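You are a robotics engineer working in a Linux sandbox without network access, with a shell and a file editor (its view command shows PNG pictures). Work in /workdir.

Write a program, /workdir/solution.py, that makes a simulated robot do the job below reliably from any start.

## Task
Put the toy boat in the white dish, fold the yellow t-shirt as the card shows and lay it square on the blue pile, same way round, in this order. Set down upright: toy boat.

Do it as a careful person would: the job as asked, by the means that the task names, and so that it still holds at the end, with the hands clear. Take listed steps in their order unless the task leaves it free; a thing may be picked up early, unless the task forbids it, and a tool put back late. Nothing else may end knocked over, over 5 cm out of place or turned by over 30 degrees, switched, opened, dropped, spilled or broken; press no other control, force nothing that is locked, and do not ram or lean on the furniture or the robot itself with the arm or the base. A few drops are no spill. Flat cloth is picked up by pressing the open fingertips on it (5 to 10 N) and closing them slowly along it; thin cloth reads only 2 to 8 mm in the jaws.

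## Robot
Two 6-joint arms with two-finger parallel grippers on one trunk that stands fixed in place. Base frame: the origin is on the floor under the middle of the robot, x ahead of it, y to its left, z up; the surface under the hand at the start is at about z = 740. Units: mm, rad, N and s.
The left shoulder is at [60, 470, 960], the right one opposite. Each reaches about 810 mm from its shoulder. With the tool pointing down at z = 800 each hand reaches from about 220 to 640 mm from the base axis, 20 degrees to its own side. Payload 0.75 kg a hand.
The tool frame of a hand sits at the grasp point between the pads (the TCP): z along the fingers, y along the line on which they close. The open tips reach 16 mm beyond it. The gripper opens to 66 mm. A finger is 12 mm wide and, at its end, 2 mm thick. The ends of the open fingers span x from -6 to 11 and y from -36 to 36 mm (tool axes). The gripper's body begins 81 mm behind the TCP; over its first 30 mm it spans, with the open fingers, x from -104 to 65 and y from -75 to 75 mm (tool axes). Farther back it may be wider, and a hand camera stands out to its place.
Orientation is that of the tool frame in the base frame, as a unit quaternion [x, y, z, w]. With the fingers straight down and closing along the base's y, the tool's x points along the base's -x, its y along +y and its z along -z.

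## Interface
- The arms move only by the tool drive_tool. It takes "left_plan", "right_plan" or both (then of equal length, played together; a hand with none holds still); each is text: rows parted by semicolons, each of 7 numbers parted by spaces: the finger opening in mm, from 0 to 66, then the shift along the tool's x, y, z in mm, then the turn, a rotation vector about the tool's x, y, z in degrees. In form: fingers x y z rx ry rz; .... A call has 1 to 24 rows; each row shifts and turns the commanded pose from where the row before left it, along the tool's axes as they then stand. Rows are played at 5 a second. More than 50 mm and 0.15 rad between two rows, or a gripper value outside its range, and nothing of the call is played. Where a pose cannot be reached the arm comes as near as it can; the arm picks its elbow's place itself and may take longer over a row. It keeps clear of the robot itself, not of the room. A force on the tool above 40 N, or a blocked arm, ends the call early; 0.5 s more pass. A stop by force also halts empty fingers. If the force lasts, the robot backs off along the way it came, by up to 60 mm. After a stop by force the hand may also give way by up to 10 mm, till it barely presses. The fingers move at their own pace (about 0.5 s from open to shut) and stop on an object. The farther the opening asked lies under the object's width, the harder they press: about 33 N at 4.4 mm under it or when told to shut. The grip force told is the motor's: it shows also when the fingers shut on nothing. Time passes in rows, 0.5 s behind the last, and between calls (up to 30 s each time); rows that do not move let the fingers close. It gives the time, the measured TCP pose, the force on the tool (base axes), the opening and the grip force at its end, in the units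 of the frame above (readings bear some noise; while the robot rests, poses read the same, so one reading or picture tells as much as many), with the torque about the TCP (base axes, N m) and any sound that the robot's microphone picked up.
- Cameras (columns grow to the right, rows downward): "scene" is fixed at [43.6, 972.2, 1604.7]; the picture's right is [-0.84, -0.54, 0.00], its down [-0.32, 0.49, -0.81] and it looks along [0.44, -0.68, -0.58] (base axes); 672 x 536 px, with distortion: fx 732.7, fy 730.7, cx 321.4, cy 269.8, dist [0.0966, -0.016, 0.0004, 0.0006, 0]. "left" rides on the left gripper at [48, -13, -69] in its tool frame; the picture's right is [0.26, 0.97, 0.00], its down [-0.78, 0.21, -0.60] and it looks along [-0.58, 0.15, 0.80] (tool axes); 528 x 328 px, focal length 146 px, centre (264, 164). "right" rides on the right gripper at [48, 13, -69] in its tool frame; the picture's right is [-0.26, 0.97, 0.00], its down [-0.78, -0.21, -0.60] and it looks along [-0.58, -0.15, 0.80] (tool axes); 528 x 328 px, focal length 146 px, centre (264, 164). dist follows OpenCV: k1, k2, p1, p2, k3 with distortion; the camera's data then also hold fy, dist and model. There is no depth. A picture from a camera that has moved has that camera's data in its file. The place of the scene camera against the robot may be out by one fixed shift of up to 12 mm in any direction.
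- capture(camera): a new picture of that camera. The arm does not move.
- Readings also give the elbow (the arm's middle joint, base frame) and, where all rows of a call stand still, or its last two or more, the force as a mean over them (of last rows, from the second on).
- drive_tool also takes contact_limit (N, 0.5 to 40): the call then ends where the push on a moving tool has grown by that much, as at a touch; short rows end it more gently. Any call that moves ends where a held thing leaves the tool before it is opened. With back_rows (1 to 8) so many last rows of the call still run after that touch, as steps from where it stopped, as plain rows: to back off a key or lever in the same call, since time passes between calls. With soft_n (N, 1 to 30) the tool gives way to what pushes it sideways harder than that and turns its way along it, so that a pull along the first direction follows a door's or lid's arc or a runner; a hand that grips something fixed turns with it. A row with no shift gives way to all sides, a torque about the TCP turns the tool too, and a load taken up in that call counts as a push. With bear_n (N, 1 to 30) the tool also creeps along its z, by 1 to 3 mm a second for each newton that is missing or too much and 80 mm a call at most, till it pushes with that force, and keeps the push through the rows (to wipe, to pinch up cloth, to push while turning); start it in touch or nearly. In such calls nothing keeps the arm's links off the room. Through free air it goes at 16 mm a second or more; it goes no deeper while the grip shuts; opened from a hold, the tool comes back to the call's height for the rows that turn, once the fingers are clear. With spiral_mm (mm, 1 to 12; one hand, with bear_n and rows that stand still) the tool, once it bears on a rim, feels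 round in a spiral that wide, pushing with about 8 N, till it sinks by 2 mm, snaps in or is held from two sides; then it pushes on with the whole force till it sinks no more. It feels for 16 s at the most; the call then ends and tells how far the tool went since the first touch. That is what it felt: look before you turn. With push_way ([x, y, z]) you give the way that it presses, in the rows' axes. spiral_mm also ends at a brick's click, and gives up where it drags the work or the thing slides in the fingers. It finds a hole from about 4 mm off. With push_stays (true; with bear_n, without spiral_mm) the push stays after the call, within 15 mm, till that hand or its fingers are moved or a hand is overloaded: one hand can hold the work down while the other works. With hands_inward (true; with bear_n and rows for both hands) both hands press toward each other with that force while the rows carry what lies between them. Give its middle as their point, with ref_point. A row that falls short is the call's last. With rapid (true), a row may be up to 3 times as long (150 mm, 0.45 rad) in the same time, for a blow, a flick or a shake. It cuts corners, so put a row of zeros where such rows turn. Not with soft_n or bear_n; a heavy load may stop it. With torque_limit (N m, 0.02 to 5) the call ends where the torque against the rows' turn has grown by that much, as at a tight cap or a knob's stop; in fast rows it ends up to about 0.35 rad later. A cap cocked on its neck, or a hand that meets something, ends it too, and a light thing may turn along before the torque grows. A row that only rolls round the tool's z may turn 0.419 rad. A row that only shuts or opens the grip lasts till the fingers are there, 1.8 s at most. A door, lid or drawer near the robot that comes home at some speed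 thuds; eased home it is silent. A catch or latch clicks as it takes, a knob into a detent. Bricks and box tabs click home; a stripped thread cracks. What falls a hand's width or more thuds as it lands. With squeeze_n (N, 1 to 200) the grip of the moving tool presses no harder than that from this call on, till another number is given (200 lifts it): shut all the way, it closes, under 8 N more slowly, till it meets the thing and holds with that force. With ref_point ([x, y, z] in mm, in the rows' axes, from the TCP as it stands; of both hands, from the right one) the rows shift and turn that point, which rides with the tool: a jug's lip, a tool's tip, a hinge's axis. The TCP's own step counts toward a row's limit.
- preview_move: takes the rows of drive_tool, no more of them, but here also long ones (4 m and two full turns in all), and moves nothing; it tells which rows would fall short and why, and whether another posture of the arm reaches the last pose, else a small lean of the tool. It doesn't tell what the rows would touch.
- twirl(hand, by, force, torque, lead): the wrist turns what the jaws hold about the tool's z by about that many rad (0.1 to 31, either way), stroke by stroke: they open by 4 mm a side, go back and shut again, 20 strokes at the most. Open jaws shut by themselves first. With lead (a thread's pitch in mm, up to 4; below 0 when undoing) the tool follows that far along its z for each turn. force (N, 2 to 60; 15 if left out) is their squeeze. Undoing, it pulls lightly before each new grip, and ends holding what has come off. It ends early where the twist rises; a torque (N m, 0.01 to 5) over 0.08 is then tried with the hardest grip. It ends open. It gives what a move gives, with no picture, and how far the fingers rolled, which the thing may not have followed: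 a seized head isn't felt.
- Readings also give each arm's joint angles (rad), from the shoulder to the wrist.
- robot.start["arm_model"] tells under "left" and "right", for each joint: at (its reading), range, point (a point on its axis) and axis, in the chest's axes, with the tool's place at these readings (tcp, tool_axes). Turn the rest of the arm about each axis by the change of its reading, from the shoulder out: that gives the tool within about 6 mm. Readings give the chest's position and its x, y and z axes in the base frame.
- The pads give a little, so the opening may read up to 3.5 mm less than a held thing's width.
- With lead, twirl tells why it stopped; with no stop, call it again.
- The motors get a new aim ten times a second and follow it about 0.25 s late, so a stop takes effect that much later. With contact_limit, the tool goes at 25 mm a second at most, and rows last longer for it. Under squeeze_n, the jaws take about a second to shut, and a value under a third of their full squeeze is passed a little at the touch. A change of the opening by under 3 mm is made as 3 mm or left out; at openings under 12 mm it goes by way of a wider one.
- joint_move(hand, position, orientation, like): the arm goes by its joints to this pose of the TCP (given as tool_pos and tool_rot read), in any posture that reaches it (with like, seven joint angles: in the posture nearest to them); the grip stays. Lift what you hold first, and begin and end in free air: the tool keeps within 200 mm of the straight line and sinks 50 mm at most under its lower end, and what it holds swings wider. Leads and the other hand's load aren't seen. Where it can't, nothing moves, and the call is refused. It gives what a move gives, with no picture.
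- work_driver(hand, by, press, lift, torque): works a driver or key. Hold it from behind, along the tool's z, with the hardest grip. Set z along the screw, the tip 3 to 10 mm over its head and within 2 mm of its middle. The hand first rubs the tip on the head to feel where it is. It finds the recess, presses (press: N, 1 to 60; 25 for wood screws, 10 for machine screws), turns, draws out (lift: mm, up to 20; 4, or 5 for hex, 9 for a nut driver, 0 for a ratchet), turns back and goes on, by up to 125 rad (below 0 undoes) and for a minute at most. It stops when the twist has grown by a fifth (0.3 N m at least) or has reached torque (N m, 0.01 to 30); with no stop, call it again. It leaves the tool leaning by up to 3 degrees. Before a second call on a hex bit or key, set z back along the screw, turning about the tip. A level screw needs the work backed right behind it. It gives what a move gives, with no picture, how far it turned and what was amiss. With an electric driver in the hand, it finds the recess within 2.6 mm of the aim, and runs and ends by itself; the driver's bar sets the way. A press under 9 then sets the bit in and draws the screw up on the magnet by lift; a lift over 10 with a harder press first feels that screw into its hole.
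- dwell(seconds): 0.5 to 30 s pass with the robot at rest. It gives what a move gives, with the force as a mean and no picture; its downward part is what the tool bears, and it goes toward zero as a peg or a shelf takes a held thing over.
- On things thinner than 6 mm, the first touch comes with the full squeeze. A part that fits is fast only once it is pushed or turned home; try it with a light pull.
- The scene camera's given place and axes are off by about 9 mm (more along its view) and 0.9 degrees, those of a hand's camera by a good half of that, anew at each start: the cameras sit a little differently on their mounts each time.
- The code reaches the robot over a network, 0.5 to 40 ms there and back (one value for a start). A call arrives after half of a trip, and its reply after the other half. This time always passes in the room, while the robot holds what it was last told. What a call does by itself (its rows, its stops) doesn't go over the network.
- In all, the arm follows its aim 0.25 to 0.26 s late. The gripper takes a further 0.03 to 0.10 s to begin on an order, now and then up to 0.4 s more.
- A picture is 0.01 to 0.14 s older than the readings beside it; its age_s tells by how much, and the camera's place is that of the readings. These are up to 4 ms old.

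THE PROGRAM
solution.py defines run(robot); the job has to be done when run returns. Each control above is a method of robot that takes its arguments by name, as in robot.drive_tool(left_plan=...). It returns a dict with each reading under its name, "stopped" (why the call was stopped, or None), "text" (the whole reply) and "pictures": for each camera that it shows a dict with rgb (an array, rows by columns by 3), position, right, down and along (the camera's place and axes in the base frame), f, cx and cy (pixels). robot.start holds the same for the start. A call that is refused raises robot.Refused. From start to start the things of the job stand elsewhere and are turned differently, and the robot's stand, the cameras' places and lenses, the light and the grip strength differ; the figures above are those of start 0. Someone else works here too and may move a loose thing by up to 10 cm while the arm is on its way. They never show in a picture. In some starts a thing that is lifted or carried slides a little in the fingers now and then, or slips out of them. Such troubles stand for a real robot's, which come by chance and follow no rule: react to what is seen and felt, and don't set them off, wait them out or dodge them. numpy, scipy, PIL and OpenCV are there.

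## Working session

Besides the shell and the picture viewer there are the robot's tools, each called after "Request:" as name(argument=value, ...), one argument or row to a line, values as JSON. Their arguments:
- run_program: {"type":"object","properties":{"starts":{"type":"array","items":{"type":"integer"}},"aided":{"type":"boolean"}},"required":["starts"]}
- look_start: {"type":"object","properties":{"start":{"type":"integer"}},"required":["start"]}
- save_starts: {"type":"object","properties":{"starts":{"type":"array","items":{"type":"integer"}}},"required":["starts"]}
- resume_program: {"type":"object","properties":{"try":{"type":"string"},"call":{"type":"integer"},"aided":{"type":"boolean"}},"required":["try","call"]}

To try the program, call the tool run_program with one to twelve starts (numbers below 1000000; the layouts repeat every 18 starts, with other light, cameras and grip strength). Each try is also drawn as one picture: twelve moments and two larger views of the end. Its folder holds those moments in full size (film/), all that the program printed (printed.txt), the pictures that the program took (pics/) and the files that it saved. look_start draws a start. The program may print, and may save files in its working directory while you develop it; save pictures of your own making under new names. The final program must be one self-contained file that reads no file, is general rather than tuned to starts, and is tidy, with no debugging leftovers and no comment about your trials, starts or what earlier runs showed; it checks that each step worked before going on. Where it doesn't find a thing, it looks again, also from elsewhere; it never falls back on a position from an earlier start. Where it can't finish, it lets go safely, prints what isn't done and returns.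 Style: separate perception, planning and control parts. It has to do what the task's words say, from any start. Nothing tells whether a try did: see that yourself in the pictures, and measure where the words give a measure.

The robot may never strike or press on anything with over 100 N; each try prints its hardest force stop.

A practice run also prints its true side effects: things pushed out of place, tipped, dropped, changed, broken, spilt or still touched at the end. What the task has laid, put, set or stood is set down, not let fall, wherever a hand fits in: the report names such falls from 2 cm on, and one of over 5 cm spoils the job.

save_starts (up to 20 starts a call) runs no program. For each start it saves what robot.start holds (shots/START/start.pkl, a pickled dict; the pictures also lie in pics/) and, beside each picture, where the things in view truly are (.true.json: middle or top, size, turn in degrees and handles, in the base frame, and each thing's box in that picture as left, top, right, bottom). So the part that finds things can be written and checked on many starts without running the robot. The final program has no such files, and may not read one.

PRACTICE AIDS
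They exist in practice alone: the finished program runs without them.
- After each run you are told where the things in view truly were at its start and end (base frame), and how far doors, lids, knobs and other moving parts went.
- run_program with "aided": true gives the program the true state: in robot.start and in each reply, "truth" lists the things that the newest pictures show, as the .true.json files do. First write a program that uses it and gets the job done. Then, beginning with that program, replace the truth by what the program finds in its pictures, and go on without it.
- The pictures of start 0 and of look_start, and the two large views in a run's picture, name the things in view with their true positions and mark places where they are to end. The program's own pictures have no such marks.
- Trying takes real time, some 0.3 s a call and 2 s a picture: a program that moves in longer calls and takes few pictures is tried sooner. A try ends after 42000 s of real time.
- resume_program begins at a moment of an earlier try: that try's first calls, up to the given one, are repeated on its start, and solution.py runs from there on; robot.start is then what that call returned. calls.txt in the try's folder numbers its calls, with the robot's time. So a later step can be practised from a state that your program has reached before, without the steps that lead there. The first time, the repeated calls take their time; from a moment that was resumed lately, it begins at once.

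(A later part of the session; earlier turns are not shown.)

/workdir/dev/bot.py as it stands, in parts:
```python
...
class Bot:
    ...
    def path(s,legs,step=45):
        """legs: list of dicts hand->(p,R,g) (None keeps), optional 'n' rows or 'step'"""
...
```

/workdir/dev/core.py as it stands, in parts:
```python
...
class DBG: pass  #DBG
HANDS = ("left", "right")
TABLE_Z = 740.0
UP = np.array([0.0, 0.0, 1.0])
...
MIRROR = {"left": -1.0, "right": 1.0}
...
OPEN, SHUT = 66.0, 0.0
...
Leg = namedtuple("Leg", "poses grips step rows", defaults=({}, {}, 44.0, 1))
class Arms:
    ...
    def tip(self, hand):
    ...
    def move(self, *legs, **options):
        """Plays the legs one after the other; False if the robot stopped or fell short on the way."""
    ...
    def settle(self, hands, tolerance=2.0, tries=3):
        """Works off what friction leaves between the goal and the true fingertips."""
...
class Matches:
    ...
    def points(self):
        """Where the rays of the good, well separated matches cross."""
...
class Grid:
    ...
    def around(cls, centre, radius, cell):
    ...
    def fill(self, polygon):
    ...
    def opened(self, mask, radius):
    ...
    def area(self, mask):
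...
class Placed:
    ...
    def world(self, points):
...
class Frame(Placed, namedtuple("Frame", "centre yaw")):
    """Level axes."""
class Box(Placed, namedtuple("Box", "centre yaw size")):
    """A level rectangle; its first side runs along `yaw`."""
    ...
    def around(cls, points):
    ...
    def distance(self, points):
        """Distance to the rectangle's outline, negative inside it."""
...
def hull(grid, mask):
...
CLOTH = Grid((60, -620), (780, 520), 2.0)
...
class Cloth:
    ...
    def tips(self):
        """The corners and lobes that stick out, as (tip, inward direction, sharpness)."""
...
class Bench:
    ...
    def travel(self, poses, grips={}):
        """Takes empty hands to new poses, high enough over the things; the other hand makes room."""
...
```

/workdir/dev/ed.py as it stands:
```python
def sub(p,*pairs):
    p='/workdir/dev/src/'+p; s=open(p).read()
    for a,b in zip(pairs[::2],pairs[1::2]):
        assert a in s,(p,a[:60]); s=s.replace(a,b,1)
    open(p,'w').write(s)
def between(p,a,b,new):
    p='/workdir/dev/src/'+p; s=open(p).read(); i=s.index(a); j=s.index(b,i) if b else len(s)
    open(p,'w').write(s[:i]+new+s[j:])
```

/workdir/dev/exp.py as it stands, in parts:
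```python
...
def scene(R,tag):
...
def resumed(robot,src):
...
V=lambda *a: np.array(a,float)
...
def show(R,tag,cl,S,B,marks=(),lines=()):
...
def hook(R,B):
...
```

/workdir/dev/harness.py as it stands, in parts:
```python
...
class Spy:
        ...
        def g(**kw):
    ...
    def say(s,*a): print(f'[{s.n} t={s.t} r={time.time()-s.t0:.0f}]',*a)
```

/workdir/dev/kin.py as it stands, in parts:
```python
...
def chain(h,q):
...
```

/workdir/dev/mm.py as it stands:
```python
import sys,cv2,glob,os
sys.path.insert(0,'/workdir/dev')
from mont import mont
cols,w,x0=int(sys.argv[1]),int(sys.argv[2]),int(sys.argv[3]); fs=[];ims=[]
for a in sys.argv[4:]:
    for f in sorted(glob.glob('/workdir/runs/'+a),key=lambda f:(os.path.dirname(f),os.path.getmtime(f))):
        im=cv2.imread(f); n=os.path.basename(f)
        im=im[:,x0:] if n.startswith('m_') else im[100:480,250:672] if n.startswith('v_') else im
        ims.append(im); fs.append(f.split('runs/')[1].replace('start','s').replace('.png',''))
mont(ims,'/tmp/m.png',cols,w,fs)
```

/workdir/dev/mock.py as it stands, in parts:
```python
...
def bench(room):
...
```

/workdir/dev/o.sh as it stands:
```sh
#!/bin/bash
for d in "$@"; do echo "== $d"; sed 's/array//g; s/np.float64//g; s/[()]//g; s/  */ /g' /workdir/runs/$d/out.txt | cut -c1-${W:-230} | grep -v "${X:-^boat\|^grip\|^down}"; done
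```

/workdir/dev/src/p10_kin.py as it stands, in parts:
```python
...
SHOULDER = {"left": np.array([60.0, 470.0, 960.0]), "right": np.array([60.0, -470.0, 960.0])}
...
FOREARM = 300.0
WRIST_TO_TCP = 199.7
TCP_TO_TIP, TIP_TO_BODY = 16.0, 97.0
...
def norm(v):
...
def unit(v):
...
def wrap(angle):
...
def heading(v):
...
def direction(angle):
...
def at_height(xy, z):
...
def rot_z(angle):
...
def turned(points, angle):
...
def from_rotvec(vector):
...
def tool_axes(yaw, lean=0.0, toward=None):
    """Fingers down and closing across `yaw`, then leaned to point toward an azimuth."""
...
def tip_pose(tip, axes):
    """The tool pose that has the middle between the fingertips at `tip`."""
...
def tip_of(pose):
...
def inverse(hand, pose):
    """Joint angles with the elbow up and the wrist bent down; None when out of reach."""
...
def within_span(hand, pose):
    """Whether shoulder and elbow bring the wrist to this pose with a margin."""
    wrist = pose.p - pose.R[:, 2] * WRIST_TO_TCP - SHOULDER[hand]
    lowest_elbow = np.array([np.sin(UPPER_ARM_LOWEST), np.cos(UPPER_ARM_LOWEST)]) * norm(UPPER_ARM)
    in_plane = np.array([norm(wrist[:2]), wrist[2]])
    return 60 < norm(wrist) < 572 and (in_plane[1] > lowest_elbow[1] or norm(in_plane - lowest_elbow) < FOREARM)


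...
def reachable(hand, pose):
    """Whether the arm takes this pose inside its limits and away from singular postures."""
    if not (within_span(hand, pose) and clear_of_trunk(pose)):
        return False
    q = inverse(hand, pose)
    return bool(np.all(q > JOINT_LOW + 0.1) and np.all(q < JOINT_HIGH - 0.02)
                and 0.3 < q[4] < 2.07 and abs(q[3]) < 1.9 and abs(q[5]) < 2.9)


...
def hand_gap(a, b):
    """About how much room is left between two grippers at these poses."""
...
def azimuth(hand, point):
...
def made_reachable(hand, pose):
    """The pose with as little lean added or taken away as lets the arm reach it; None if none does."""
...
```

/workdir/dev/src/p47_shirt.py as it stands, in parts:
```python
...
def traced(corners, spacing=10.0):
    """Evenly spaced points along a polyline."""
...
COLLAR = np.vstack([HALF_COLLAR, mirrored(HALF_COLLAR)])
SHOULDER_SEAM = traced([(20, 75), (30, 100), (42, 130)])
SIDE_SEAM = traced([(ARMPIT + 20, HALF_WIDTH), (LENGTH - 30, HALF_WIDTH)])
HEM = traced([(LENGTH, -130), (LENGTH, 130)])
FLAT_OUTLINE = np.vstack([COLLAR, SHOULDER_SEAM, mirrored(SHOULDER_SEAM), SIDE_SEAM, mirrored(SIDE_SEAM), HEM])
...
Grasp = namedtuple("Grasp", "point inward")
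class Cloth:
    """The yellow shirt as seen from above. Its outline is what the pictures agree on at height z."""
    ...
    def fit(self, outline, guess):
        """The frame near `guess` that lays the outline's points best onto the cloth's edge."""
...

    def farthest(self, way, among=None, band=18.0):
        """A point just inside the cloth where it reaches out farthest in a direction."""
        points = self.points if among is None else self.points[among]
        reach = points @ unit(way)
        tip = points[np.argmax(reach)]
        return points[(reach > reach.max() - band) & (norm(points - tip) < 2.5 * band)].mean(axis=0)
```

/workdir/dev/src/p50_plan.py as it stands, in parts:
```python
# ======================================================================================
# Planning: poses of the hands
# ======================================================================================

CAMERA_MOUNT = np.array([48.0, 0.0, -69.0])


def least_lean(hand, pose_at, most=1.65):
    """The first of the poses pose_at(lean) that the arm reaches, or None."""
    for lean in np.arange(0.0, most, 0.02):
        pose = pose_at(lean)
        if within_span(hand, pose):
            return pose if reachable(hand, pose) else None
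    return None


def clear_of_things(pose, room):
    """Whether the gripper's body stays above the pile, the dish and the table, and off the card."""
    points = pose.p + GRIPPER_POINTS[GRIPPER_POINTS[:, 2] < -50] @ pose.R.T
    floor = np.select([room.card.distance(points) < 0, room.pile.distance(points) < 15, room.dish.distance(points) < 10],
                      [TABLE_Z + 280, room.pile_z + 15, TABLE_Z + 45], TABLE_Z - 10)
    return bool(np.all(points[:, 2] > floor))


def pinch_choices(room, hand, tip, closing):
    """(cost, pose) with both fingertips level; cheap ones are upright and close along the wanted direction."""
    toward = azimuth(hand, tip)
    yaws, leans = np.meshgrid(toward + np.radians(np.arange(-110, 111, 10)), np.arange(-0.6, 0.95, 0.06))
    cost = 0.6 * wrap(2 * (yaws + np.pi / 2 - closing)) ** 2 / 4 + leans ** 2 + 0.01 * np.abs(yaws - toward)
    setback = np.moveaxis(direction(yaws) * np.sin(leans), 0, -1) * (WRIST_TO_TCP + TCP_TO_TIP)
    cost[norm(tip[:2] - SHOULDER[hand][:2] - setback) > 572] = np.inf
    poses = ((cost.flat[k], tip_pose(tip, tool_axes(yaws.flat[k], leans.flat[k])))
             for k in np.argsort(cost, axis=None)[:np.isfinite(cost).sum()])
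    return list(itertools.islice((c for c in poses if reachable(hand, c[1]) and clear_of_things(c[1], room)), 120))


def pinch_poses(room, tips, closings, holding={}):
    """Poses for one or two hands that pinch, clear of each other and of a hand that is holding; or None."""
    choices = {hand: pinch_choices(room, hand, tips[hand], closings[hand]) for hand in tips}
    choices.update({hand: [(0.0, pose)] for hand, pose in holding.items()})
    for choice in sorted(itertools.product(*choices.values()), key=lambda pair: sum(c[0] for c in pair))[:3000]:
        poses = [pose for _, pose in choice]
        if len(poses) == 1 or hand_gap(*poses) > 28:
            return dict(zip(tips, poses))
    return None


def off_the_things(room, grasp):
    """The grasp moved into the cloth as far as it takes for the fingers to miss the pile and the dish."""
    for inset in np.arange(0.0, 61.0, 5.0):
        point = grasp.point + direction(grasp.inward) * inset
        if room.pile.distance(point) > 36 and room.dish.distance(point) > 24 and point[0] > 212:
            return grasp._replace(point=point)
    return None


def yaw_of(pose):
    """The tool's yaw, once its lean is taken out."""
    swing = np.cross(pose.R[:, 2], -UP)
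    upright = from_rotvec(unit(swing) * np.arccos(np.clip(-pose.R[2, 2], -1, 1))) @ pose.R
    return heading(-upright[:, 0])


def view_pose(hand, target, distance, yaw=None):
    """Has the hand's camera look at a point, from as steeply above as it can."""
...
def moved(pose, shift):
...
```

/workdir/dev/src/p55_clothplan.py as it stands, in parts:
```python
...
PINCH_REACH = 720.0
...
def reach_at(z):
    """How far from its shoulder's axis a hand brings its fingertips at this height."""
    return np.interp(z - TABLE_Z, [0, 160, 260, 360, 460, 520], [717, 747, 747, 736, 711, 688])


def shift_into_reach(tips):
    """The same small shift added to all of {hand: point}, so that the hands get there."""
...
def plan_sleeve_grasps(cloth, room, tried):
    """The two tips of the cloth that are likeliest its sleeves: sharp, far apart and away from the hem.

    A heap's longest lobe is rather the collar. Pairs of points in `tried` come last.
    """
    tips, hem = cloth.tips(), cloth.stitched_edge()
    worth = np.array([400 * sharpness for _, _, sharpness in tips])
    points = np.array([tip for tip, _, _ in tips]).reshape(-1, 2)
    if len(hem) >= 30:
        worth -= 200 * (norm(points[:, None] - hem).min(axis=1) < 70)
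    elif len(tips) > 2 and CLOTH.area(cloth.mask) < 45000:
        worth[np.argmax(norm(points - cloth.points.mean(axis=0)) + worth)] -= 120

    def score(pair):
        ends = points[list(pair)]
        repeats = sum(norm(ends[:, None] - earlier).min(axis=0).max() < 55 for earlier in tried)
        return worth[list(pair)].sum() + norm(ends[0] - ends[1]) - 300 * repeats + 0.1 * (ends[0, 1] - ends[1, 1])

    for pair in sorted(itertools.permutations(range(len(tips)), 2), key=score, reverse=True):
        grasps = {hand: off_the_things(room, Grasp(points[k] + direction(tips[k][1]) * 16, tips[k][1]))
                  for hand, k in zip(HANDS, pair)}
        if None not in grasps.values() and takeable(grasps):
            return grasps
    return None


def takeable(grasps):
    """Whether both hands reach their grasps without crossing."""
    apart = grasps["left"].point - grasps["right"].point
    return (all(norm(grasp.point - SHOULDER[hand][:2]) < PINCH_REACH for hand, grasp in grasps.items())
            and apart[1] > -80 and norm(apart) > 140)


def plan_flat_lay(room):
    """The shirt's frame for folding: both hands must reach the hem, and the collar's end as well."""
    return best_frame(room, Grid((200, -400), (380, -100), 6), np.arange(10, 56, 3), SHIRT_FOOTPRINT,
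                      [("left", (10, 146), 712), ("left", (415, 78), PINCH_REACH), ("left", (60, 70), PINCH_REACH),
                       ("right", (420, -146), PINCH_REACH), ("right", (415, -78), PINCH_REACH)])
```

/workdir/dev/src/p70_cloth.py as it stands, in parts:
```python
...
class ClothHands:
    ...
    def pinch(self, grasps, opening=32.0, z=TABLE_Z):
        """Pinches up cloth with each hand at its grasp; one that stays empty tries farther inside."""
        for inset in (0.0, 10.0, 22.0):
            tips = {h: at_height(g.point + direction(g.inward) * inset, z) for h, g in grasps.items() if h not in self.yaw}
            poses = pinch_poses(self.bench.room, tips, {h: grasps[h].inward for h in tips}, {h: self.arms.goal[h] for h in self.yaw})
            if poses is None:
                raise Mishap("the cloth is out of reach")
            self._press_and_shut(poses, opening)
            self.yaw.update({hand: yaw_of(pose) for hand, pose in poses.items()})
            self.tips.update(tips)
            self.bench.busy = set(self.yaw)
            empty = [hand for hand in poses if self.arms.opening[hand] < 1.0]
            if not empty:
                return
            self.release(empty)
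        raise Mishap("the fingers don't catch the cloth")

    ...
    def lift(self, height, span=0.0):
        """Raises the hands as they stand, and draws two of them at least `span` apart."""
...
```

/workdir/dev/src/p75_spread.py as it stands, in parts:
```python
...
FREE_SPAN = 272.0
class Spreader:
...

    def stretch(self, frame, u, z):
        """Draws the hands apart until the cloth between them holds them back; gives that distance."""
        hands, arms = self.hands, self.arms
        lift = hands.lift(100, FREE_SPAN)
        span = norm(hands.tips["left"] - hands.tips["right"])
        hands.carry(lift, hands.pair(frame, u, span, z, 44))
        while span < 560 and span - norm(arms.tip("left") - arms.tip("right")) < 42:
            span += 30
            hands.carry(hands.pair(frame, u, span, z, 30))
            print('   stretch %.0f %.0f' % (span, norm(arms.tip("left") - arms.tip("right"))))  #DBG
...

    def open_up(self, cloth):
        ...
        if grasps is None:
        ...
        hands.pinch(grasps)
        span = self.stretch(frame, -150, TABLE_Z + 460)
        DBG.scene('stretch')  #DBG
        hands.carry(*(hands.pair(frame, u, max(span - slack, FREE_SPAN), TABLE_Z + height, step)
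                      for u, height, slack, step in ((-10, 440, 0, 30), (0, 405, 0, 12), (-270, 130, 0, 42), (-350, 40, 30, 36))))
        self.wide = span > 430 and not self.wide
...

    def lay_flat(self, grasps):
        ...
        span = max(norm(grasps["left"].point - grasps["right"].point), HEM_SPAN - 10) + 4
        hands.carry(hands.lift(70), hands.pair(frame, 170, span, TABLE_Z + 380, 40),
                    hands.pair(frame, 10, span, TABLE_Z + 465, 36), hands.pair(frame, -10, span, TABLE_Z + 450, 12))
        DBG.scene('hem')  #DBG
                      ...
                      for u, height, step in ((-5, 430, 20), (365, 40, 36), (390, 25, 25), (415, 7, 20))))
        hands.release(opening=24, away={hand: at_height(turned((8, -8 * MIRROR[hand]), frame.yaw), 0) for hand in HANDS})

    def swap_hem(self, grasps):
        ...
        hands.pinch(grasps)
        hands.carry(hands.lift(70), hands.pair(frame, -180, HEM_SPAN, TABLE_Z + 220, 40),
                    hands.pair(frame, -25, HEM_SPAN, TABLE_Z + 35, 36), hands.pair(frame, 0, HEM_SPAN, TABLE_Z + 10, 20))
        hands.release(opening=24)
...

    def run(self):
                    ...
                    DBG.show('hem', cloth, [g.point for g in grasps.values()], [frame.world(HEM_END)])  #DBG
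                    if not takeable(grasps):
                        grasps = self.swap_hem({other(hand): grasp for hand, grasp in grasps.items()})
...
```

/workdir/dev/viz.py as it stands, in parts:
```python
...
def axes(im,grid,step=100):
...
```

```bash
cd /workdir/dev; python3 - <<'E'
import sys; sys.path.insert(0,'/workdir/dev')
from ed import *
sub('p55_clothplan.py','''    if len(hem) >= 30:
        worth -= 200 * (norm(points[:, None] - hem).min(axis=1) < 70)
    elif len(tips) > 2 and CLOTH.area(cloth.mask) < 45000:
        worth[np.argmax(norm(points - cloth.points.mean(axis=0)) + worth)] -= 120
''','''    if len(tips) > 2 and CLOTH.area(cloth.mask) < 45000:
        worth[np.argmax(norm(points - cloth.points.mean(axis=0)) + worth)] -= 120
    elif len(hem) >= 30:
        worth -= 200 * (norm(points[:, None] - hem).min(axis=1) < 70)
''','''        if None not in grasps.values() and takeable(grasps):''','''        if None not in grasps.values() and takeable(room, grasps):''')
between('p55_clothplan.py','def takeable','def plan_flat_lay','''def takeable(room, grasps):
    """Whether both hands can pinch at their grasps at once, without crossing."""
    apart = grasps["left"].point - grasps["right"].point
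    return (all(norm(grasp.point - SHOULDER[hand][:2]) < PINCH_REACH for hand, grasp in grasps.items())
            and apart[1] > -80 and norm(apart) > 140 and pinch_poses(room, grasps, TABLE_Z) is not None)


''')
between('p50_plan.py','def pinch_choices','def yaw_of','''def pinch_choices(room, hand, tip, closing):
    """(cost, pose) with both fingertips level; cheap ones are upright and close along the wanted direction."""
    toward = azimuth(hand, tip)
    yaws, leans = np.meshgrid(closing + np.radians(np.arange(0, 360, 15)), np.arange(-0.6, 0.95, 0.06))
    askew = np.abs(wrap(yaws - toward))
    cost = 0.6 * wrap(2 * (yaws + np.pi / 2 - closing)) ** 2 / 4 + leans ** 2 + 0.01 * askew
    setback = np.moveaxis(direction(yaws) * np.sin(leans), 0, -1) * (WRIST_TO_TCP + TCP_TO_TIP)
    cost[(norm(tip[:2] - SHOULDER[hand][:2] - setback) > WRIST_SPAN) | (askew > 1.95)] = np.inf
    poses = ((cost.flat[k], tip_pose(tip, tool_axes(yaws.flat[k], leans.flat[k])))
             for k in np.argsort(cost, axis=None)[:np.isfinite(cost).sum()])
    return [choice for choice in poses if reachable(hand, choice[1]) and clear_of_things(choice[1], room)]


def pinch_poses(room, grasps, z, holding={}):
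    """Poses for one or two hands that pinch, clear of each other and of a hand that is holding; or None."""
    choices = {hand: pinch_choices(room, hand, at_height(g.point, z), g.inward) for hand, g in grasps.items()}
    if len(grasps) + len(holding) > 1:
        choices = {hand: own[:40] + own[40::4] for hand, own in choices.items()}
    choices.update({hand: [(0.0, pose)] for hand, pose in holding.items()})
    for choice in sorted(itertools.product(*choices.values()), key=lambda pair: sum(c[0] for c in pair)):
        poses = [pose for _, pose in choice]
        if len(poses) == 1 or hand_gap(*poses) > 22:
            return dict(zip(grasps, poses))
    return None


def off_the_things(room, grasp):
    """The grasp moved into the cloth as far as it takes for the fingers to miss the pile and the dish."""
    for inset in np.arange(0.0, 61.0, 5.0):
        point = inside(grasp, inset).point
        if room.pile.distance(point) > 36 and room.dish.distance(point) > 24 and point[0] > 212:
            return inside(grasp, inset)
    return None


def inside(grasp, inset):
    return grasp._replace(point=grasp.point + direction(grasp.inward) * inset)


''')
sub('p10_kin.py','WRIST_TO_TCP = 199.7','WRIST_TO_TCP, WRIST_SPAN = 199.7, 590.0','norm(wrist) < 572','norm(wrist) < WRIST_SPAN','0.3 < q[4]','0.2 < q[4]')
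sub('p75_spread.py','if not takeable(grasps):','if not takeable(self.bench.room, grasps):')
sub('p70_cloth.py','''            tips = {h: at_height(g.point + direction(g.inward) * inset, z) for h, g in grasps.items() if h not in self.yaw}
            poses = pinch_poses(self.bench.room, tips, {h: grasps[h].inward for h in tips}, {h: self.arms.goal[h] for h in self.yaw})
''','''            todo = {hand: inside(grasp, inset) for hand, grasp in grasps.items() if hand not in self.yaw}
            poses = pinch_poses(self.bench.room, todo, z, {hand: self.arms.goal[hand] for hand in self.yaw})
''','self.tips.update(tips)\n            self.bench','self.tips.update({hand: tip_of(pose) for hand, pose in poses.items()})\n            self.bench')
E
python3 build.py; sed -i "s/P=pinch_poses(room,.*/P=pinch_poses(room,g,740)/" t13.py; python3 t13.py '022_*/s_01tips' '022_start[034]/s_03hem'; python3 - <<'E'
import sys; sys.path.insert(0,'/workdir/dev')
from exp import *
for z in (740,790,820,900,1000,1050,1100,1200,1260):
    r=680
    while made_reachable('right',tip_pose(at_height(SHOULDER['right'][:2]+direction(1.0)*(r+2),z),tool_axes(1.0))) is not None: r+=2
    p=made_reachable('right',tip_pose(at_height(SHOULDER['right'][:2]+direction(1.0)*(r),z),tool_axes(1.0)))
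    print(z,r,np.arccos(-p.R[2,2]).round(2),np.round(inverse('right',p)*100))
E
```

```text
022_start0/s_01tips 27120 5 [('3', 31), ('2', 6)] [0.24, 0.0] 1.3
022_start1/s_01tips 26460 13 [('3', 32), ('2', 9)] [0.0, 0.18] 0.9
022_start11/s_01tips 27584 6 [('3', 32), ('2', 11)] [0.0, 0.0] 1.0
022_start14/s_01tips 27632 38 [('3', 32), ('2', 8)] [0.24, 0.0] 0.8
022_start2/s_01tips 26552 27 [('3', 28), ('2', 11)] [0.0, 0.24] 1.0
022_start3/s_01tips 26428 21 [('3', 40), ('2', 7)] [0.18, 0.0] 0.4
022_start4/s_01tips 27540 16 [('3', 31), ('2', 11)] [0.18, 0.72] 0.3
022_start7/s_01tips 27264 12 [('3', 28), ('2', 16)] [0.12, 0.0] 0.5
022_start3/s_03hem 87044 40 [('0', 19), ('n', 46)] [0.18, 0.0] 0.7
022_start4/s_03hem 77632 50 [('3', 56), ('n', 23)] [0.66, 0.72] 0.1
740 732 0.88 [100. 118.  87.   0.  20.  -0.]
790 760 0.98 [100. 119.  75.   0.  23.  -0.]
820 772 1.02 [100. 118.  67.  -0.  26.   0.]
900 786 1.16 [100. 109.  67.   0.  21.  -0.]
1000 786 1.28 [100.  96.  68.  -0.  22.   0.]
1050 784 1.36 [100.  91.  67.  -0.  20.  -0.]
1100 776 1.42 [100.  84.  68.  -0.  21.  -0.]
1200 750 1.54 [100.  70.  68.  -0.  22.   0.]
1260 728 1.62 [100.  62.  68.   0.  22.  -0.]
```

```bash
cd /workdir/dev; python3 - <<'E'
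import sys; sys.path.insert(0,'/workdir/dev')
from ed import *
sub('p55_clothplan.py','[0, 160, 260, 360, 460, 520], [717, 747, 747, 736, 711, 688]','[0, 50, 160, 260, 360, 460, 520], [722, 752, 778, 778, 768, 740, 718]')
sub('p50_plan.py','''def yaw_of(pose):
    """The tool's yaw, once its lean is taken out."""
    swing = np.cross(pose.R[:, 2], -UP)
    upright = from_rotvec(unit(swing) * np.arccos(np.clip(-pose.R[2, 2], -1, 1))) @ pose.R
''','''def yaw_of(axes):
    """The tool's yaw, once its lean is taken out."""
    upright = from_rotvec(unit(np.cross(axes[:, 2], -UP)) * np.arccos(np.clip(-axes[2, 2], -1, 1))) @ axes
''')
open('/workdir/dev/src/p70_cloth.py','w').write('''# ======================================================================================
# The job: handling cloth
# ======================================================================================

class Mishap(Trouble):
    """The cloth did not do what a step expected; it has to be looked at afresh."""


class ClothHands:
    """Pinches, carries and lets go of cloth with one hand or both.

    `tips` and `axes` hold where the last planned leg leaves each hand that grips the cloth.
    """

    def __init__(self, bench):
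        self.bench, self.arms = bench, bench.arms
        self.tips, self.axes = {}, {}

    def _press_and_shut(self, poses, opening):
        arms = self.arms
        self.bench.travel({h: moved(pose, UP * 45) for h, pose in poses.items()}, dict.fromkeys(poses, opening))
        arms.move(Leg({h: moved(pose, UP * 16) for h, pose in poses.items()}, step=15))
        if any(arms.tip(hand)[2] > tip_of(pose)[2] + 32 for hand, pose in poses.items()):
            raise Mishap("something is in the fingers' way")
        arms.settle(list(poses), tries=1)
        arms.move(Leg({h: moved(pose, -UP * 2) for h, pose in poses.items()}, step=9))
        arms.move(Leg(grips=dict.fromkeys(poses, opening), rows=4), bear_n=7.0)
        t0 = arms.time  #DBG
        steps = np.linspace(opening, SHUT, int(np.ceil(opening / 9)) + 1)[1:]
        arms.move(*(Leg({h: moved(pose, UP * (0.3 * k - 1.7)) for h, pose in poses.items()}, dict.fromkeys(poses, grip))
                    for k, grip in enumerate([*steps, SHUT])))
        print('  shut %.1f' % (arms.time - t0), *[(h, arms.opening[h], arms.robot.last[h + '_grasp_force'], tip_of(poses[h]), arms.tip(h) - tip_of(poses[h]), round(np.degrees(yaw_of(poses[h].R))), round(np.degrees(np.arccos(-poses[h].R[2, 2])))) for h in poses])  #DBG
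        arms.adrift.update(poses)

    def pinch(self, grasps, opening=32.0, z=TABLE_Z):
        """Pinches up cloth with each hand at its grasp; one that stays empty tries farther inside."""
        for inset in (0.0, 10.0, 22.0):
            todo = {hand: inside(grasp, inset) for hand, grasp in grasps.items() if hand not in self.tips}
            poses = pinch_poses(self.bench.room, todo, z, {hand: self.arms.goal[hand] for hand in self.tips})
            if poses is None:
                raise Mishap("the cloth is out of reach")
            self._press_and_shut(poses, opening)
            for hand, pose in poses.items():
                self.tips[hand], self.axes[hand] = tip_of(pose), pose.R
            self.bench.busy = set(self.tips)
            empty = [hand for hand in poses if self.arms.opening[hand] < 1.0]
            if not empty:
                return
            self.release(empty)
        raise Mishap("the fingers don't catch the cloth")

    def leg(self, tips, step=30.0):
        """Takes the fingertips straight to {hand: point}."""
        self.tips.update(tips)
        return [Leg({hand: tip_pose(tip, self.axes[hand]) for hand, tip in tips.items()}, step=step)]

    def shift(self, by, step=30.0):
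        return self.leg({hand: tip + by for hand, tip in self.tips.items()}, step)

    def span(self):
        return norm(self.tips["left"] - self.tips["right"])

    def lift_apart(self, height, span):
        """Raises both hands and draws them at least `span` apart."""
        out = unit(self.tips["left"] - self.tips["right"]) * max(span - self.span(), 0) / 2
        return self.leg({hand: tip + UP * height - MIRROR[hand] * out for hand, tip in self.tips.items()})

    def arc(self, ends, heights, end_z):
        """Takes the fingertips to {hand: place} on half an ellipse each, as a page is turned."""
        starts, legs = dict(self.tips), []
        for angle in np.linspace(0, np.pi, 7)[1:]:
            share, floor = (1 - np.cos(angle)) / 2, np.interp(angle, [0, np.pi / 2], [TABLE_Z + 5, end_z])
            legs += self.leg({h: at_height(starts[h][:2] * (1 - share) + ends[h] * share, floor + heights[h] * np.sin(angle))
                              for h in ends}, 22)
        return legs

    def pair(self, frame, u, span, z, step, upright=False):
        """Takes both hands to either side of a frame's axis, turning them about their middle."""
        middle, apart = (self.tips["left"] + self.tips["right"]) / 2, self.tips["left"] - self.tips["right"]
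        turn = wrap(frame.yaw + np.pi / 2 - heading(apart))
        pieces, legs = int(abs(turn) / 0.35) + 1, []
        for t in np.arange(1, pieces + 1) / pieces:
            half = at_height(direction(heading(apart) + turn * t), 0) * (norm(apart) * (1 - t) + span * t) / 2
            centre = middle * (1 - t) + at_height(frame.world((u, 0)), z) * t
            tips = shift_into_reach({"left": centre + half, "right": centre - half})
            for hand in HANDS:
                self.axes[hand] = rot_z(turn / pieces) @ self.axes[hand]
                if upright:
                    natural = azimuth(hand, tips[hand])
                    self.axes[hand] = tool_axes(natural + np.clip(wrap(yaw_of(self.axes[hand]) - natural), -0.9, 0.9))
            legs += self.leg(tips, step)
        return legs

    def carry(self, *ways):
        """Plays lists of legs and checks that the cloth is still held."""
        if not self.arms.move(*itertools.chain(*ways)) or any(self.arms.opening[hand] < 0.6 for hand in self.tips):
            raise Mishap("the cloth slipped or the move was cut short")

    def release(self, hands=None, opening=28.0, away={}):
        """Opens the fingers and lifts them off, first a little way aside if `away` says so."""
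        arms, hands = self.arms, hands or list(self.tips)
        if not hands:
            return
        aside = {hand: moved(arms.goal[hand], at_height(away.get(hand, (0, 0)), 0)) for hand in hands}
        arms.move(Leg(grips=dict.fromkeys(hands, opening)), Leg(),
                  *(Leg({hand: moved(aside[hand], UP * rise) for hand in hands}, step=step) for rise, step in ((6, 15), (70, 32))))
        for hand in hands:
            del self.tips[hand]
        self.bench.busy = set(self.tips)


''')
s=open('/workdir/dev/src/p75_spread.py').read()
s=s.replace('''        lift = hands.lift(100, FREE_SPAN)
        span = norm(hands.tips["left"] - hands.tips["right"])
        hands.carry(lift, hands.pair(frame, u, span, z, 44))
''','''        span = max(hands.span(), FREE_SPAN)
        hands.carry(hands.lift_apart(100, span), self.hang(frame, u, span, z, 44))
''').replace('hands.pair(','self.hang(').replace('hands.lift(70)','hands.shift(UP * 70)')
s=s.replace('''    def stretch(self''','''    def hang(self, frame, u, span, height, step):
        return self.hands.pair(frame, u, span, TABLE_Z + height, step, upright=True)

    def stretch(self''').replace('TABLE_Z + height, step)\n                      for','height, step)\n                      for')
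for a,b in (('TABLE_Z + 460','460'),('TABLE_Z + 380','380'),('TABLE_Z + 465','465'),('TABLE_Z + 450','450'),('TABLE_Z + 220','220'),('TABLE_Z + 35','35'),('TABLE_Z + 10','10')): s=s.replace(a,b)
s=s.replace('def stretch(self, frame, u, z)','def stretch(self, frame, u, height)').replace('span, z, 44','span, height, 44').replace('span, z, 30','span, height, 30')
s=s.replace('at_height(turned((8, -8 * MIRROR[hand]), frame.yaw), 0)','turned((8, -8 * MIRROR[hand]), frame.yaw)')
open('/workdir/dev/src/p75_spread.py','w').write(s)
sub('p47_shirt.py','''    def farthest(self''','''    def edge(self, frame, u, side):
        """How far the cloth reaches to one side of a frame's axis at u (side +1: left, -1: right)."""
        local = frame.local(self.points)
        return (side * local[np.abs(local[:, 0] - u) < 6, 1]).max(initial=0.0)

    def farthest(self''')
open('/workdir/dev/src/p80_fold.py','w').write('''# ======================================================================================
# The job: folding the shirt
# ======================================================================================

LEFT_OUTLINE = np.vstack([COLLAR, SHOULDER_SEAM, SIDE_SEAM, HEM[HEM[:, 1] > -60]])


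class Folder:
    """Folds the face-down shirt: both sides in, then the hem to the collar."""

    def __init__(self, bench, hands, frame):
        self.bench, self.hands, self.frame = bench, hands, frame
        self.half = bench.room.pile.size[1] / 2 + 3
        self.cloth = None

    def look(self, outline, tag=''):
        shots = []
        for u in (70, 320):
            shots += self.bench.look({"right": at_height(self.frame.world((u, 0)), TABLE_Z)}, 400, self.frame.yaw)
        self.cloth = Cloth(shots, self.bench.room, TABLE_Z + 10)
        self.frame = self.cloth.fit(outline, self.frame)
        print('frame', self.frame.centre, round(np.degrees(self.frame.yaw), 1), ' '.join('%d:%d/%d' % (u, self.cloth.edge(self.frame, u, 1), self.cloth.edge(self.frame, u, -1)) for u in range(40, 440, 40)))  #DBG
        DBG.show(tag, self.cloth, [], [self.frame.world(outline)] + [self.frame.world(traced([(0, v), (432, v)])) for v in (-self.half, self.half)])  #DBG

    def corner(self, side):
        return self.frame.local(self.cloth.farthest(turned((1, side), self.frame.yaw), band=26))

    def sleeve(self, side):
        return np.array([120, side * (self.cloth.edge(self.frame, 120, side) - 12)])

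    def turn_in(self, side, points):
        """Folds one side over its fold line, holding it at {hand: point}."""
        frame, ends, heights = self.frame, {}, {}
        self.hands.pinch({hand: Grasp(frame.world(point), frame.yaw - side * np.pi / 2) for hand, point in points.items()})
        for hand, (u, v) in points.items():
            flap = side * v - self.half
            ends[hand] = frame.world((u - 6, side * (self.half - 0.86 * flap + 2)))
            heights[hand] = max(0.72 * flap, 40)
        self.hands.carry(self.hands.arc(ends, heights, TABLE_Z + 13))
        self.hands.release(opening=24, away=dict.fromkeys(points, turned((0, -10 * side), frame.yaw)))

    def sides(self):
        self.look(FLAT_OUTLINE, 'flat')
        self.turn_in(-1, {"right": self.corner(-1)})
        self.look(LEFT_OUTLINE, 'r1')
        self.turn_in(-1, {"right": self.sleeve(-1)})
        self.look(LEFT_OUTLINE, 'r2')
        self.turn_in(1, {"right": self.sleeve(1), "left": self.corner(1)})

    def strip(self):
        return np.vstack([COLLAR, HEM[np.abs(HEM[:, 1]) < 60]] + [traced([(60, v), (400, v)], 20) for v in (-self.half, self.half)])

    def hem(self, end=85, end_z=40):
        self.look(self.strip(), 'strip')
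        hands, frame = self.hands, self.frame
        corners = {"left": self.corner(1), "right": self.corner(-1)}
        print('hem', corners)  #DBG
        hands.pinch({"left": Grasp(frame.world(corners["left"]), frame.yaw + np.pi),
                     "right": Grasp(frame.world(corners["right"]), frame.yaw + np.pi / 2)}, 40)
        start, middle = np.mean(list(corners.values()), axis=0)
        frame, span = Frame(frame.world((0, middle)), frame.yaw), hands.span()
        hands.carry(*(hands.pair(frame, u, span, TABLE_Z + height, step) for u, height, step in
                      ((start - 15, 30, 15), (start - 150, 150, 25), (end + 110, 150, 25), (end + 15, end_z + 15, 25), (end, end_z, 12))))
        DBG.scene('hemdown')  #DBG
        hands.release(opening=24, away=dict.fromkeys(HANDS, turned((-8, 0), frame.yaw)))

    def package(self, tag='package'):
        shots = self.bench.look({"right": at_height(self.frame.world((70, 0)), TABLE_Z)}, 400, self.frame.yaw)
        self.cloth = Cloth(shots, self.bench.room, TABLE_Z + 14)
        box = package_box(self.cloth, self.frame.yaw)
        print('package', box)  #DBG
        DBG.show(tag, self.cloth, [], [traced(np.vstack([box.corners(), box.corners()[:1]]))])  #DBG
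        return box


def package_box(cloth, yaw):
    """The folded shirt's rectangle, with its first side about along `yaw`."""
    box = Box.around(CLOTH.xy[CLOTH.opened(CLOTH.fill(hull(CLOTH, cloth.mask)), 40)])
    quarters = int(np.round(wrap(yaw - box.yaw) / (np.pi / 2)))
    return Box(box.centre, wrap(box.yaw + quarters * np.pi / 2), box.size[::-1] if quarters % 2 else box.size)


''')
E
python3 build.py; sed -n '/class Spreader/,/def run/p' src/p75_spread.py; cat > ../solution.py <<'E'
import sys; sys.path.insert(0,'/workdir/dev')
from exp import *
def run(robot):
    R,B,C=resumed(robot,'022_start2'); hook(R,B)
    try:
        F=Folder(B,C,Frame(V(243.7,-296.4),0.601)); F.sides(); F.hem(); F.package(); DBG.scene('end')
    except Exception: traceback.print_exc(file=sys.stdout)
    R.say('end')
E
```

```text
class Spreader:
    """Turns a heap into a shirt that lies flat and face down.

    Stretched between two of its tips and laid down, the shirt soon shows its hem.
    Held by the hem's corners, it hangs open.
    """

    def __init__(self, bench, hands):
        self.bench, self.hands, self.arms = bench, hands, bench.arms
        self.flat = plan_flat_lay(bench.room)
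        self.tried, self.wide = [], False

    def overview(self):
        shots = []
        for x in (270, 480):
            shots += self.bench.look({"left": (x, 40, TABLE_Z), "right": (x, -280, TABLE_Z)}, 400, 0.0)
        return Cloth(shots, self.bench.room, TABLE_Z + 5)

    def hang(self, frame, u, span, height, step):
        return self.hands.pair(frame, u, span, TABLE_Z + height, step, upright=True)

    def stretch(self, frame, u, height):
        """Draws the hands apart until the cloth between them holds them back; gives that distance."""
        hands, arms = self.hands, self.arms
        span = max(hands.span(), FREE_SPAN)
        hands.carry(hands.lift_apart(100, span), self.hang(frame, u, span, height, 44))
        while span < 560 and span - norm(arms.tip("left") - arms.tip("right")) < 42:
            span += 30
            hands.carry(self.hang(frame, u, span, height, 30))
            print('   stretch %.0f %.0f' % (span, norm(arms.tip("left") - arms.tip("right"))))  #DBG
        return norm(arms.tip("left") - arms.tip("right"))

    def open_up(self, cloth):
        """Stretches the shirt between its likely sleeves and lays it down toward the robot."""
        hands, frame = self.hands, plan_open_lay(self.bench.room)
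        grasps = plan_sleeve_grasps(cloth, self.bench.room, self.tried)
        if grasps is None:
            raise Trouble("the shirt is out of reach")
        DBG.show('tips', cloth, [g.point for g in grasps.values()], [cloth.stitched_edge()])  #DBG
        self.tried.append([grasp.point for grasp in grasps.values()])
        hands.pinch(grasps)
        span = self.stretch(frame, -150, 460)
        DBG.scene('stretch')  #DBG
        hands.carry(*(self.hang(frame, u, max(span - slack, FREE_SPAN), height, step)
                      for u, height, slack, step in ((-10, 440, 0, 30), (0, 405, 0, 12), (-270, 130, 0, 42), (-350, 40, 30, 36))))
        self.wide = span > 430 and not self.wide
        self.tried = [] if self.wide else [[tip[:2] for tip in hands.tips.values()]]
        hands.release()

    def lay_flat(self, grasps):
        """Lets the shirt hang from its hem and lays it on the table, collar first."""
        hands, frame = self.hands, self.flat
        hands.pinch(grasps)
        span = max(norm(grasps["left"].point - grasps["right"].point), HEM_SPAN - 10) + 4
        hands.carry(hands.shift(UP * 70), self.hang(frame, 170, span, 380, 40),
                    self.hang(frame, 10, span, 465, 36), self.hang(frame, -10, span, 450, 12))
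        DBG.scene('hem')  #DBG
        hands.carry(*(self.hang(frame, u, span, height, step)
                      for u, height, step in ((-5, 430, 20), (365, 40, 36), (390, 25, 25), (415, 7, 20))))
        hands.release(opening=24, away={hand: turned((8, -8 * MIRROR[hand]), frame.yaw) for hand in HANDS})

    def swap_hem(self, grasps):
        """Turns the hem to where each hand reaches the other's corner; gives those grasps."""
        hands, frame = self.hands, plan_hem_swap(self.bench.room)
        hands.pinch(grasps)
        hands.carry(hands.shift(UP * 70), self.hang(frame, -180, HEM_SPAN, 220, 40),
                    self.hang(frame, -25, HEM_SPAN, 35, 36), self.hang(frame, 0, HEM_SPAN, 10, 20))
        hands.release(opening=24)
        return hem_grasps(self.overview(), self.bench.room, Frame(frame.world((14 - LENGTH, 0)), frame.yaw), True)

    def run(self):
```

Request:
resume_program(
  try="022_start2",
  call=141,
  aided=true,
)

```text
start 2: the program ran to its end; ended at 234 s after 46 calls; force stops 0; side effects: child tee is still touched; picture: runs/023_start2/film.png
truly, at the start (base frame, mm): toy boat middle [470.0, -258.0, 757.0], turned 90.0 degrees; white dish top [627.0, 130.0, 745.0], turned -109.0 degrees; yellow t-shirt middle [367.0, -85.0, 768.0], its own corners (two of the hem, then the upper outer ends) [[309.0, -55.0, 742.0], [319.0, -146.0, 742.0], [343.0, -179.0, 741.0], [341.0, 5.0, 741.0]], the middle of its top edge [461.0, -126.0, 742.0], 20% lying open; folded blue t-shirt middle [360.0, 198.0, 771.0], turned -80.0 degrees; folded blue t-shirt middle [362.0, 196.0, 750.0], turned -82.0 degrees; white dish middle [627.0, 130.0, 751.0], turned -109.0 degrees
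truly, at the end (base frame, mm): toy boat middle [631.0, 130.0, 762.0], turned 148.0 degrees; white dish top [627.0, 130.0, 745.0], turned -109.0 degrees; yellow t-shirt middle [408.0, -155.0, 746.0], its own corners (two of the hem, then the upper outer ends) [[516.0, 50.0, 750.0], [630.0, -126.0, 757.0], [361.0, -236.0, 748.0], [211.0, -41.0, 742.0]], the middle of its top edge [262.0, -276.0, 742.0], 76% lying open; white dish middle [627.0, 130.0, 751.0], turned -109.0 degrees; folded blue t-shirt middle [362.0, 196.0, 750.0], turned -82.0 degrees; folded blue t-shirt middle [360.0, 198.0, 771.0], turned -80.0 degrees; folding card middle [814.0, -28.0, 872.0], turned -86.0 degrees
```

```bash
cd /workdir; dev/o.sh 023_start2; python3 dev/mm.py 4 480 0 '023_start2/[mv]_*.png'
```

```text
== 023_start2
frame [ 243.7 -300.2] 35.1 40:127/141 80:194/174 120:240/202 160:213/185 200:157/151 240:155/152 280:157/154 320:156/155 360:155/157 400:155/153
[11 t=180.2 r=16] 01flat [[510.0, 60.0, 749.0], [677.0, -183.0, 749.0], [441.0, -377.0, 741.0], [203.0, -42.0, 741.0]] [259.0, -291.0, 742.0] 772.0
 shut 1.9 'right', 2.3, 32.9, [ 658. , -175.7, 740. ], [5.3, 2.6, 7.6], 20, 24
frame [ 253.8 -297.7] 34.3 40:140/140 80:205/171 120:242/195 160:211/185 200:159/134 240:159/131 280:158/123 320:157/120 360:154/110 400:154/82
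[25 t=198.5 r=137] 02r1 [[525.0, 58.0, 750.0], [625.0, -118.0, 757.0], [458.0, -371.0, 741.0], [209.0, -41.0, 741.0]] [266.0, -292.0, 742.0] 772.0
 shut 6.9 'right', 6.3, 3.9, [ 456.3, -381.4, 740. ], [-0.7, 2.8, 3.7], 34, 0
frame [ 253.5 -298.7] 34.4 40:139/98 80:206/98 120:242/98 160:211/97 200:159/98 240:159/98 280:158/99 320:157/112 360:155/107 400:155/88
[39 t=222.5 r=434] 03r2 [[525.0, 58.0, 750.0], [629.0, -126.0, 757.0], [363.0, -244.0, 751.0], [209.0, -41.0, 741.0]] [267.0, -292.0, 742.0] 781.0
HANDS MEET [244, 162, 96, 34, 6, 12, 21, 28, 28]
 shut 2.3 'right', 2.3, 31.5, [222.2, -40.3, 740. ], [-0.8, 3.4, 4.2], 19, 31 'left', 3.0, 28.5, [516.4, 50.8, 740. ], [ 1.2, -3.5, 4.5], -11, 10
HANDS MEET [24, 23, 20, 12, 3, 7, 2, 0, 0, 8, 20, 31, 39, 46, 53, 56, 60, 66]
Traceback most recent call last:
 File "solution.py", line 6, in run
 F=FolderB,C,FrameV243.7,-296.4,0.601; F.sides; F.hem; F.package; DBG.scene'end'
 ~~~~~~~^^
 File "/workdir/dev/core.py", line 1616, in sides
 self.turn_in1, {"right": self.sleeve1, "left": self.corner1}
 ~~~~~~~~~~~~^^^^^^^^^^^^^^^^^^^^^^^^^^^^^^^^^^^^^^^^^^^^^^^^^^^^^^
 File "/workdir/dev/core.py", line 1607, in turn_in
 self.hands.carryself.hands.arcends, heights, TABLE_Z + 13
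 ~~~~~~~~~~~~~~~~^^^^^^^^^^^^^^^^^^^^^^^^^^^^^^^^^^^^^^^^^^^^^
 File "/workdir/dev/core.py", line 1422, in carry
 if not self.arms.move*itertools.chain*ways or anyself.arms.opening[hand] < 0.6 for hand in self.tips:
 ~~~~~~~~~~~~~~^^^^^^^^^^^^^^^^^^^^^^^^^
 File "/workdir/dev/core.py", line 316, in move
 rows = self._interpolatelegs, "rapid" in options
 File "/workdir/dev/core.py", line 308, in _interpolate
 raise OutOfReach"a move would make the hands meet"
core.OutOfReach: a move would make the hands meet
[46 t=233.9 r=554] end
```

View /tmp/m.png

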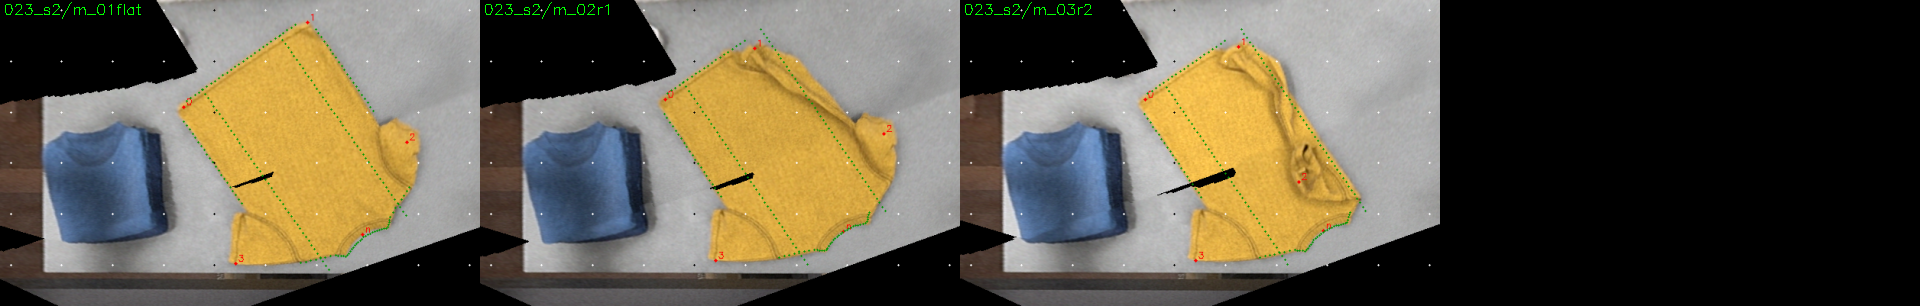

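```bash
cd /workdir; python3 - <<'E'
import json
for run in ('023_start2',):
  t0=r0=0
  for l in open(f'/workdir/runs/{run}/calls.log'):
    d=json.loads(l); r=d['r']; p=d['kw'].get('right_plan','')
    if 12<=d['n']<=36: print(d['n'],d['name'],'dt %.1f real %.0f'%(r['time_s']-t0,d['real']-r0),[x.split()[0] for x in p.split(';')][:8] if p else '',[k for k in d['kw'] if 'plan' not in k],r['right_opening'],r['right_grasp_force'],r['right_tool_pos'][2],r['right_wrist_force'])
    t0=r['time_s']; r0=d['real']
E
sed -n 10,30p runs/023_start2/texts.log | cut -c1-300
```

```text
14 drive_tool  | 
15 drive_tool  | 
16 drive_tool bear_n | 
17 drive_tool  | 
18 drive_tool  | 
19 drive_tool  | 
20 drive_tool  | 
21 joint_move hand position orientation | 
22 drive_tool rapid | 
24 drive_tool rapid | 
26 drive_tool rapid | 
27 drive_tool  | 
28 drive_tool  | 
29 drive_tool  | 
30 drive_tool bear_n | 
31 drive_tool  | 
32 drive_tool  | 
33 drive_tool  | 
34 drive_tool  | 
35 joint_move hand position orientation | 
36 drive_tool rapid | Traceback (most recent call last):
  File "<stdin>", line 7, in <module>
KeyError: 'time_s'
```

```bash
cd /workdir; cat > dev/cl.py <<'E'
import json,sys
run,a,b=sys.argv[1],int(sys.argv[2]),int(sys.argv[3]); h=sys.argv[4] if len(sys.argv)>4 else 'right'
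t0=r0=0
for l in open(f'/workdir/runs/{run}/calls.log'):
    d=json.loads(l); r=d['r']; p=d['kw'].get(h+'_plan','')
    if 'time_s' not in r: r0=d['real']; continue
    if a<=d['n']<=b: print(d['n'],d['name'][:5],'dt %.1f real %.0f'%(r['time_s']-t0,d['real']-r0),' '.join(x.split()[0][:-2] for x in p.split(';')[:8]) if p else '',*[k for k in d['kw'] if 'plan' not in k and d['name']=='drive_tool'],'|',r[h+'_opening'],r[h+'_grasp_force'],r[h+'_tool_pos'],r[h+'_wrist_force'])
    t0=r['time_s']; r0=d['real']
E
python3 dev/cl.py 023_start2 12 36
```

```text
12 drive dt 2.6 real 4 66 32 32 32 32 32 32 rapid | 32.0 0.1 [647.7, -175.1, 782.1] [-18.8, -10.2, 3.6]
13 drive dt 1.0 real 4 32 32 | 32.0 0.1 [649.1, -174.7, 761.6] [2.6, 1.8, 3.4]
14 drive dt 0.7 real 6 32 | 32.0 0.0 [649.5, -174.4, 760.8] [17.0, 8.9, 0.5]
15 drive dt 1.0 real 8 32 32 | 32.0 0.4 [653.5, -172.4, 760.7] [-4.9, -2.7, 8.6]
16 drive dt 1.4 real 10 32 32 32 32 bear_n | 32.0 0.0 [655.2, -171.2, 760.6] [-15.0, -9.3, 11.7]
17 drive dt 1.9 real 16 24 16 8 0 0 | 2.3 32.9 [655.1, -169.4, 760.7] [8.1, 4.5, 8.2]
18 drive dt 2.1 real 18 0 0 0 0 0 0 0 0 | 2.3 33.1 [603.6, -113.7, 767.4] [3.4, 1.4, 4.3]
19 drive dt 2.2 real 35 24 24 24 24 24 | 24.1 0.0 [590.6, -110.1, 812.0] [10.3, 8.6, -5.0]
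20 drive dt 0.9 real 11 24 24 | 24.1 0.0 [590.8, -108.8, 859.4] [-0.9, -0.9, -4.8]
21 joint dt 0.8 real 2  | 24.1 0.0 [590.0, -108.6, 862.9] [-7.9, -4.7, -4.1]
22 drive dt 2.1 real 4 24 66 66 66 66 66 66 66 rapid | 66.0 0.1 [321.7, -248.6, 1059.3] [7.2, 7.0, 2.4]
24 drive dt 1.6 real 4 66 66 66 66 66 rapid | 66.0 0.0 [481.3, -133.2, 1055.0] [-16.5, -12.4, -8.8]
26 drive dt 3.0 real 7 66 32 32 32 32 32 32 32 rapid | 32.0 0.0 [458.3, -378.7, 795.2] [1.8, 1.4, 3.9]
27 drive dt 1.0 real 8 32 32 | 32.0 0.1 [456.7, -379.1, 767.0] [2.1, -0.3, 3.7]
28 drive dt 0.7 real 12 32 | 32.0 0.0 [454.1, -379.3, 765.5] [6.9, 2.8, -2.4]
29 drive dt 0.9 real 13 32 32 | 32.0 0.6 [456.7, -378.6, 758.2] [-3.0, 0.1, 15.3]
30 drive dt 1.4 real 19 32 32 32 32 bear_n | 32.0 0.9 [456.8, -378.6, 758.2] [2.7, 1.8, 9.8]
31 drive dt 6.9 real 132 24 16 8 0 0 | 6.3 3.9 [456.0, -376.8, 758.1] [0.8, 1.3, 7.3]
32 drive dt 3.1 real 59 0 0 0 0 0 0 0 0 | 2.6 32.8 [359.0, -249.1, 772.9] [2.0, -0.1, 3.3]
33 drive dt 2.2 real 36 24 24 24 24 24 | 23.8 0.0 [346.6, -244.7, 829.6] [-1.7, 0.8, -5.2]
34 drive dt 0.9 real 2 24 24 | 23.8 0.1 [349.0, -243.5, 881.1] [-1.3, -0.5, -5.1]
35 joint dt 0.8 real 1  | 23.8 0.1 [349.6, -243.2, 881.6] [-2.6, -4.3, -0.3]
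36 drive dt 1.5 real 3 24 66 66 66 66 rapid | 66.0 0.0 [330.7, -248.8, 1056.9] [0.9, -1.1, -5.9]
```

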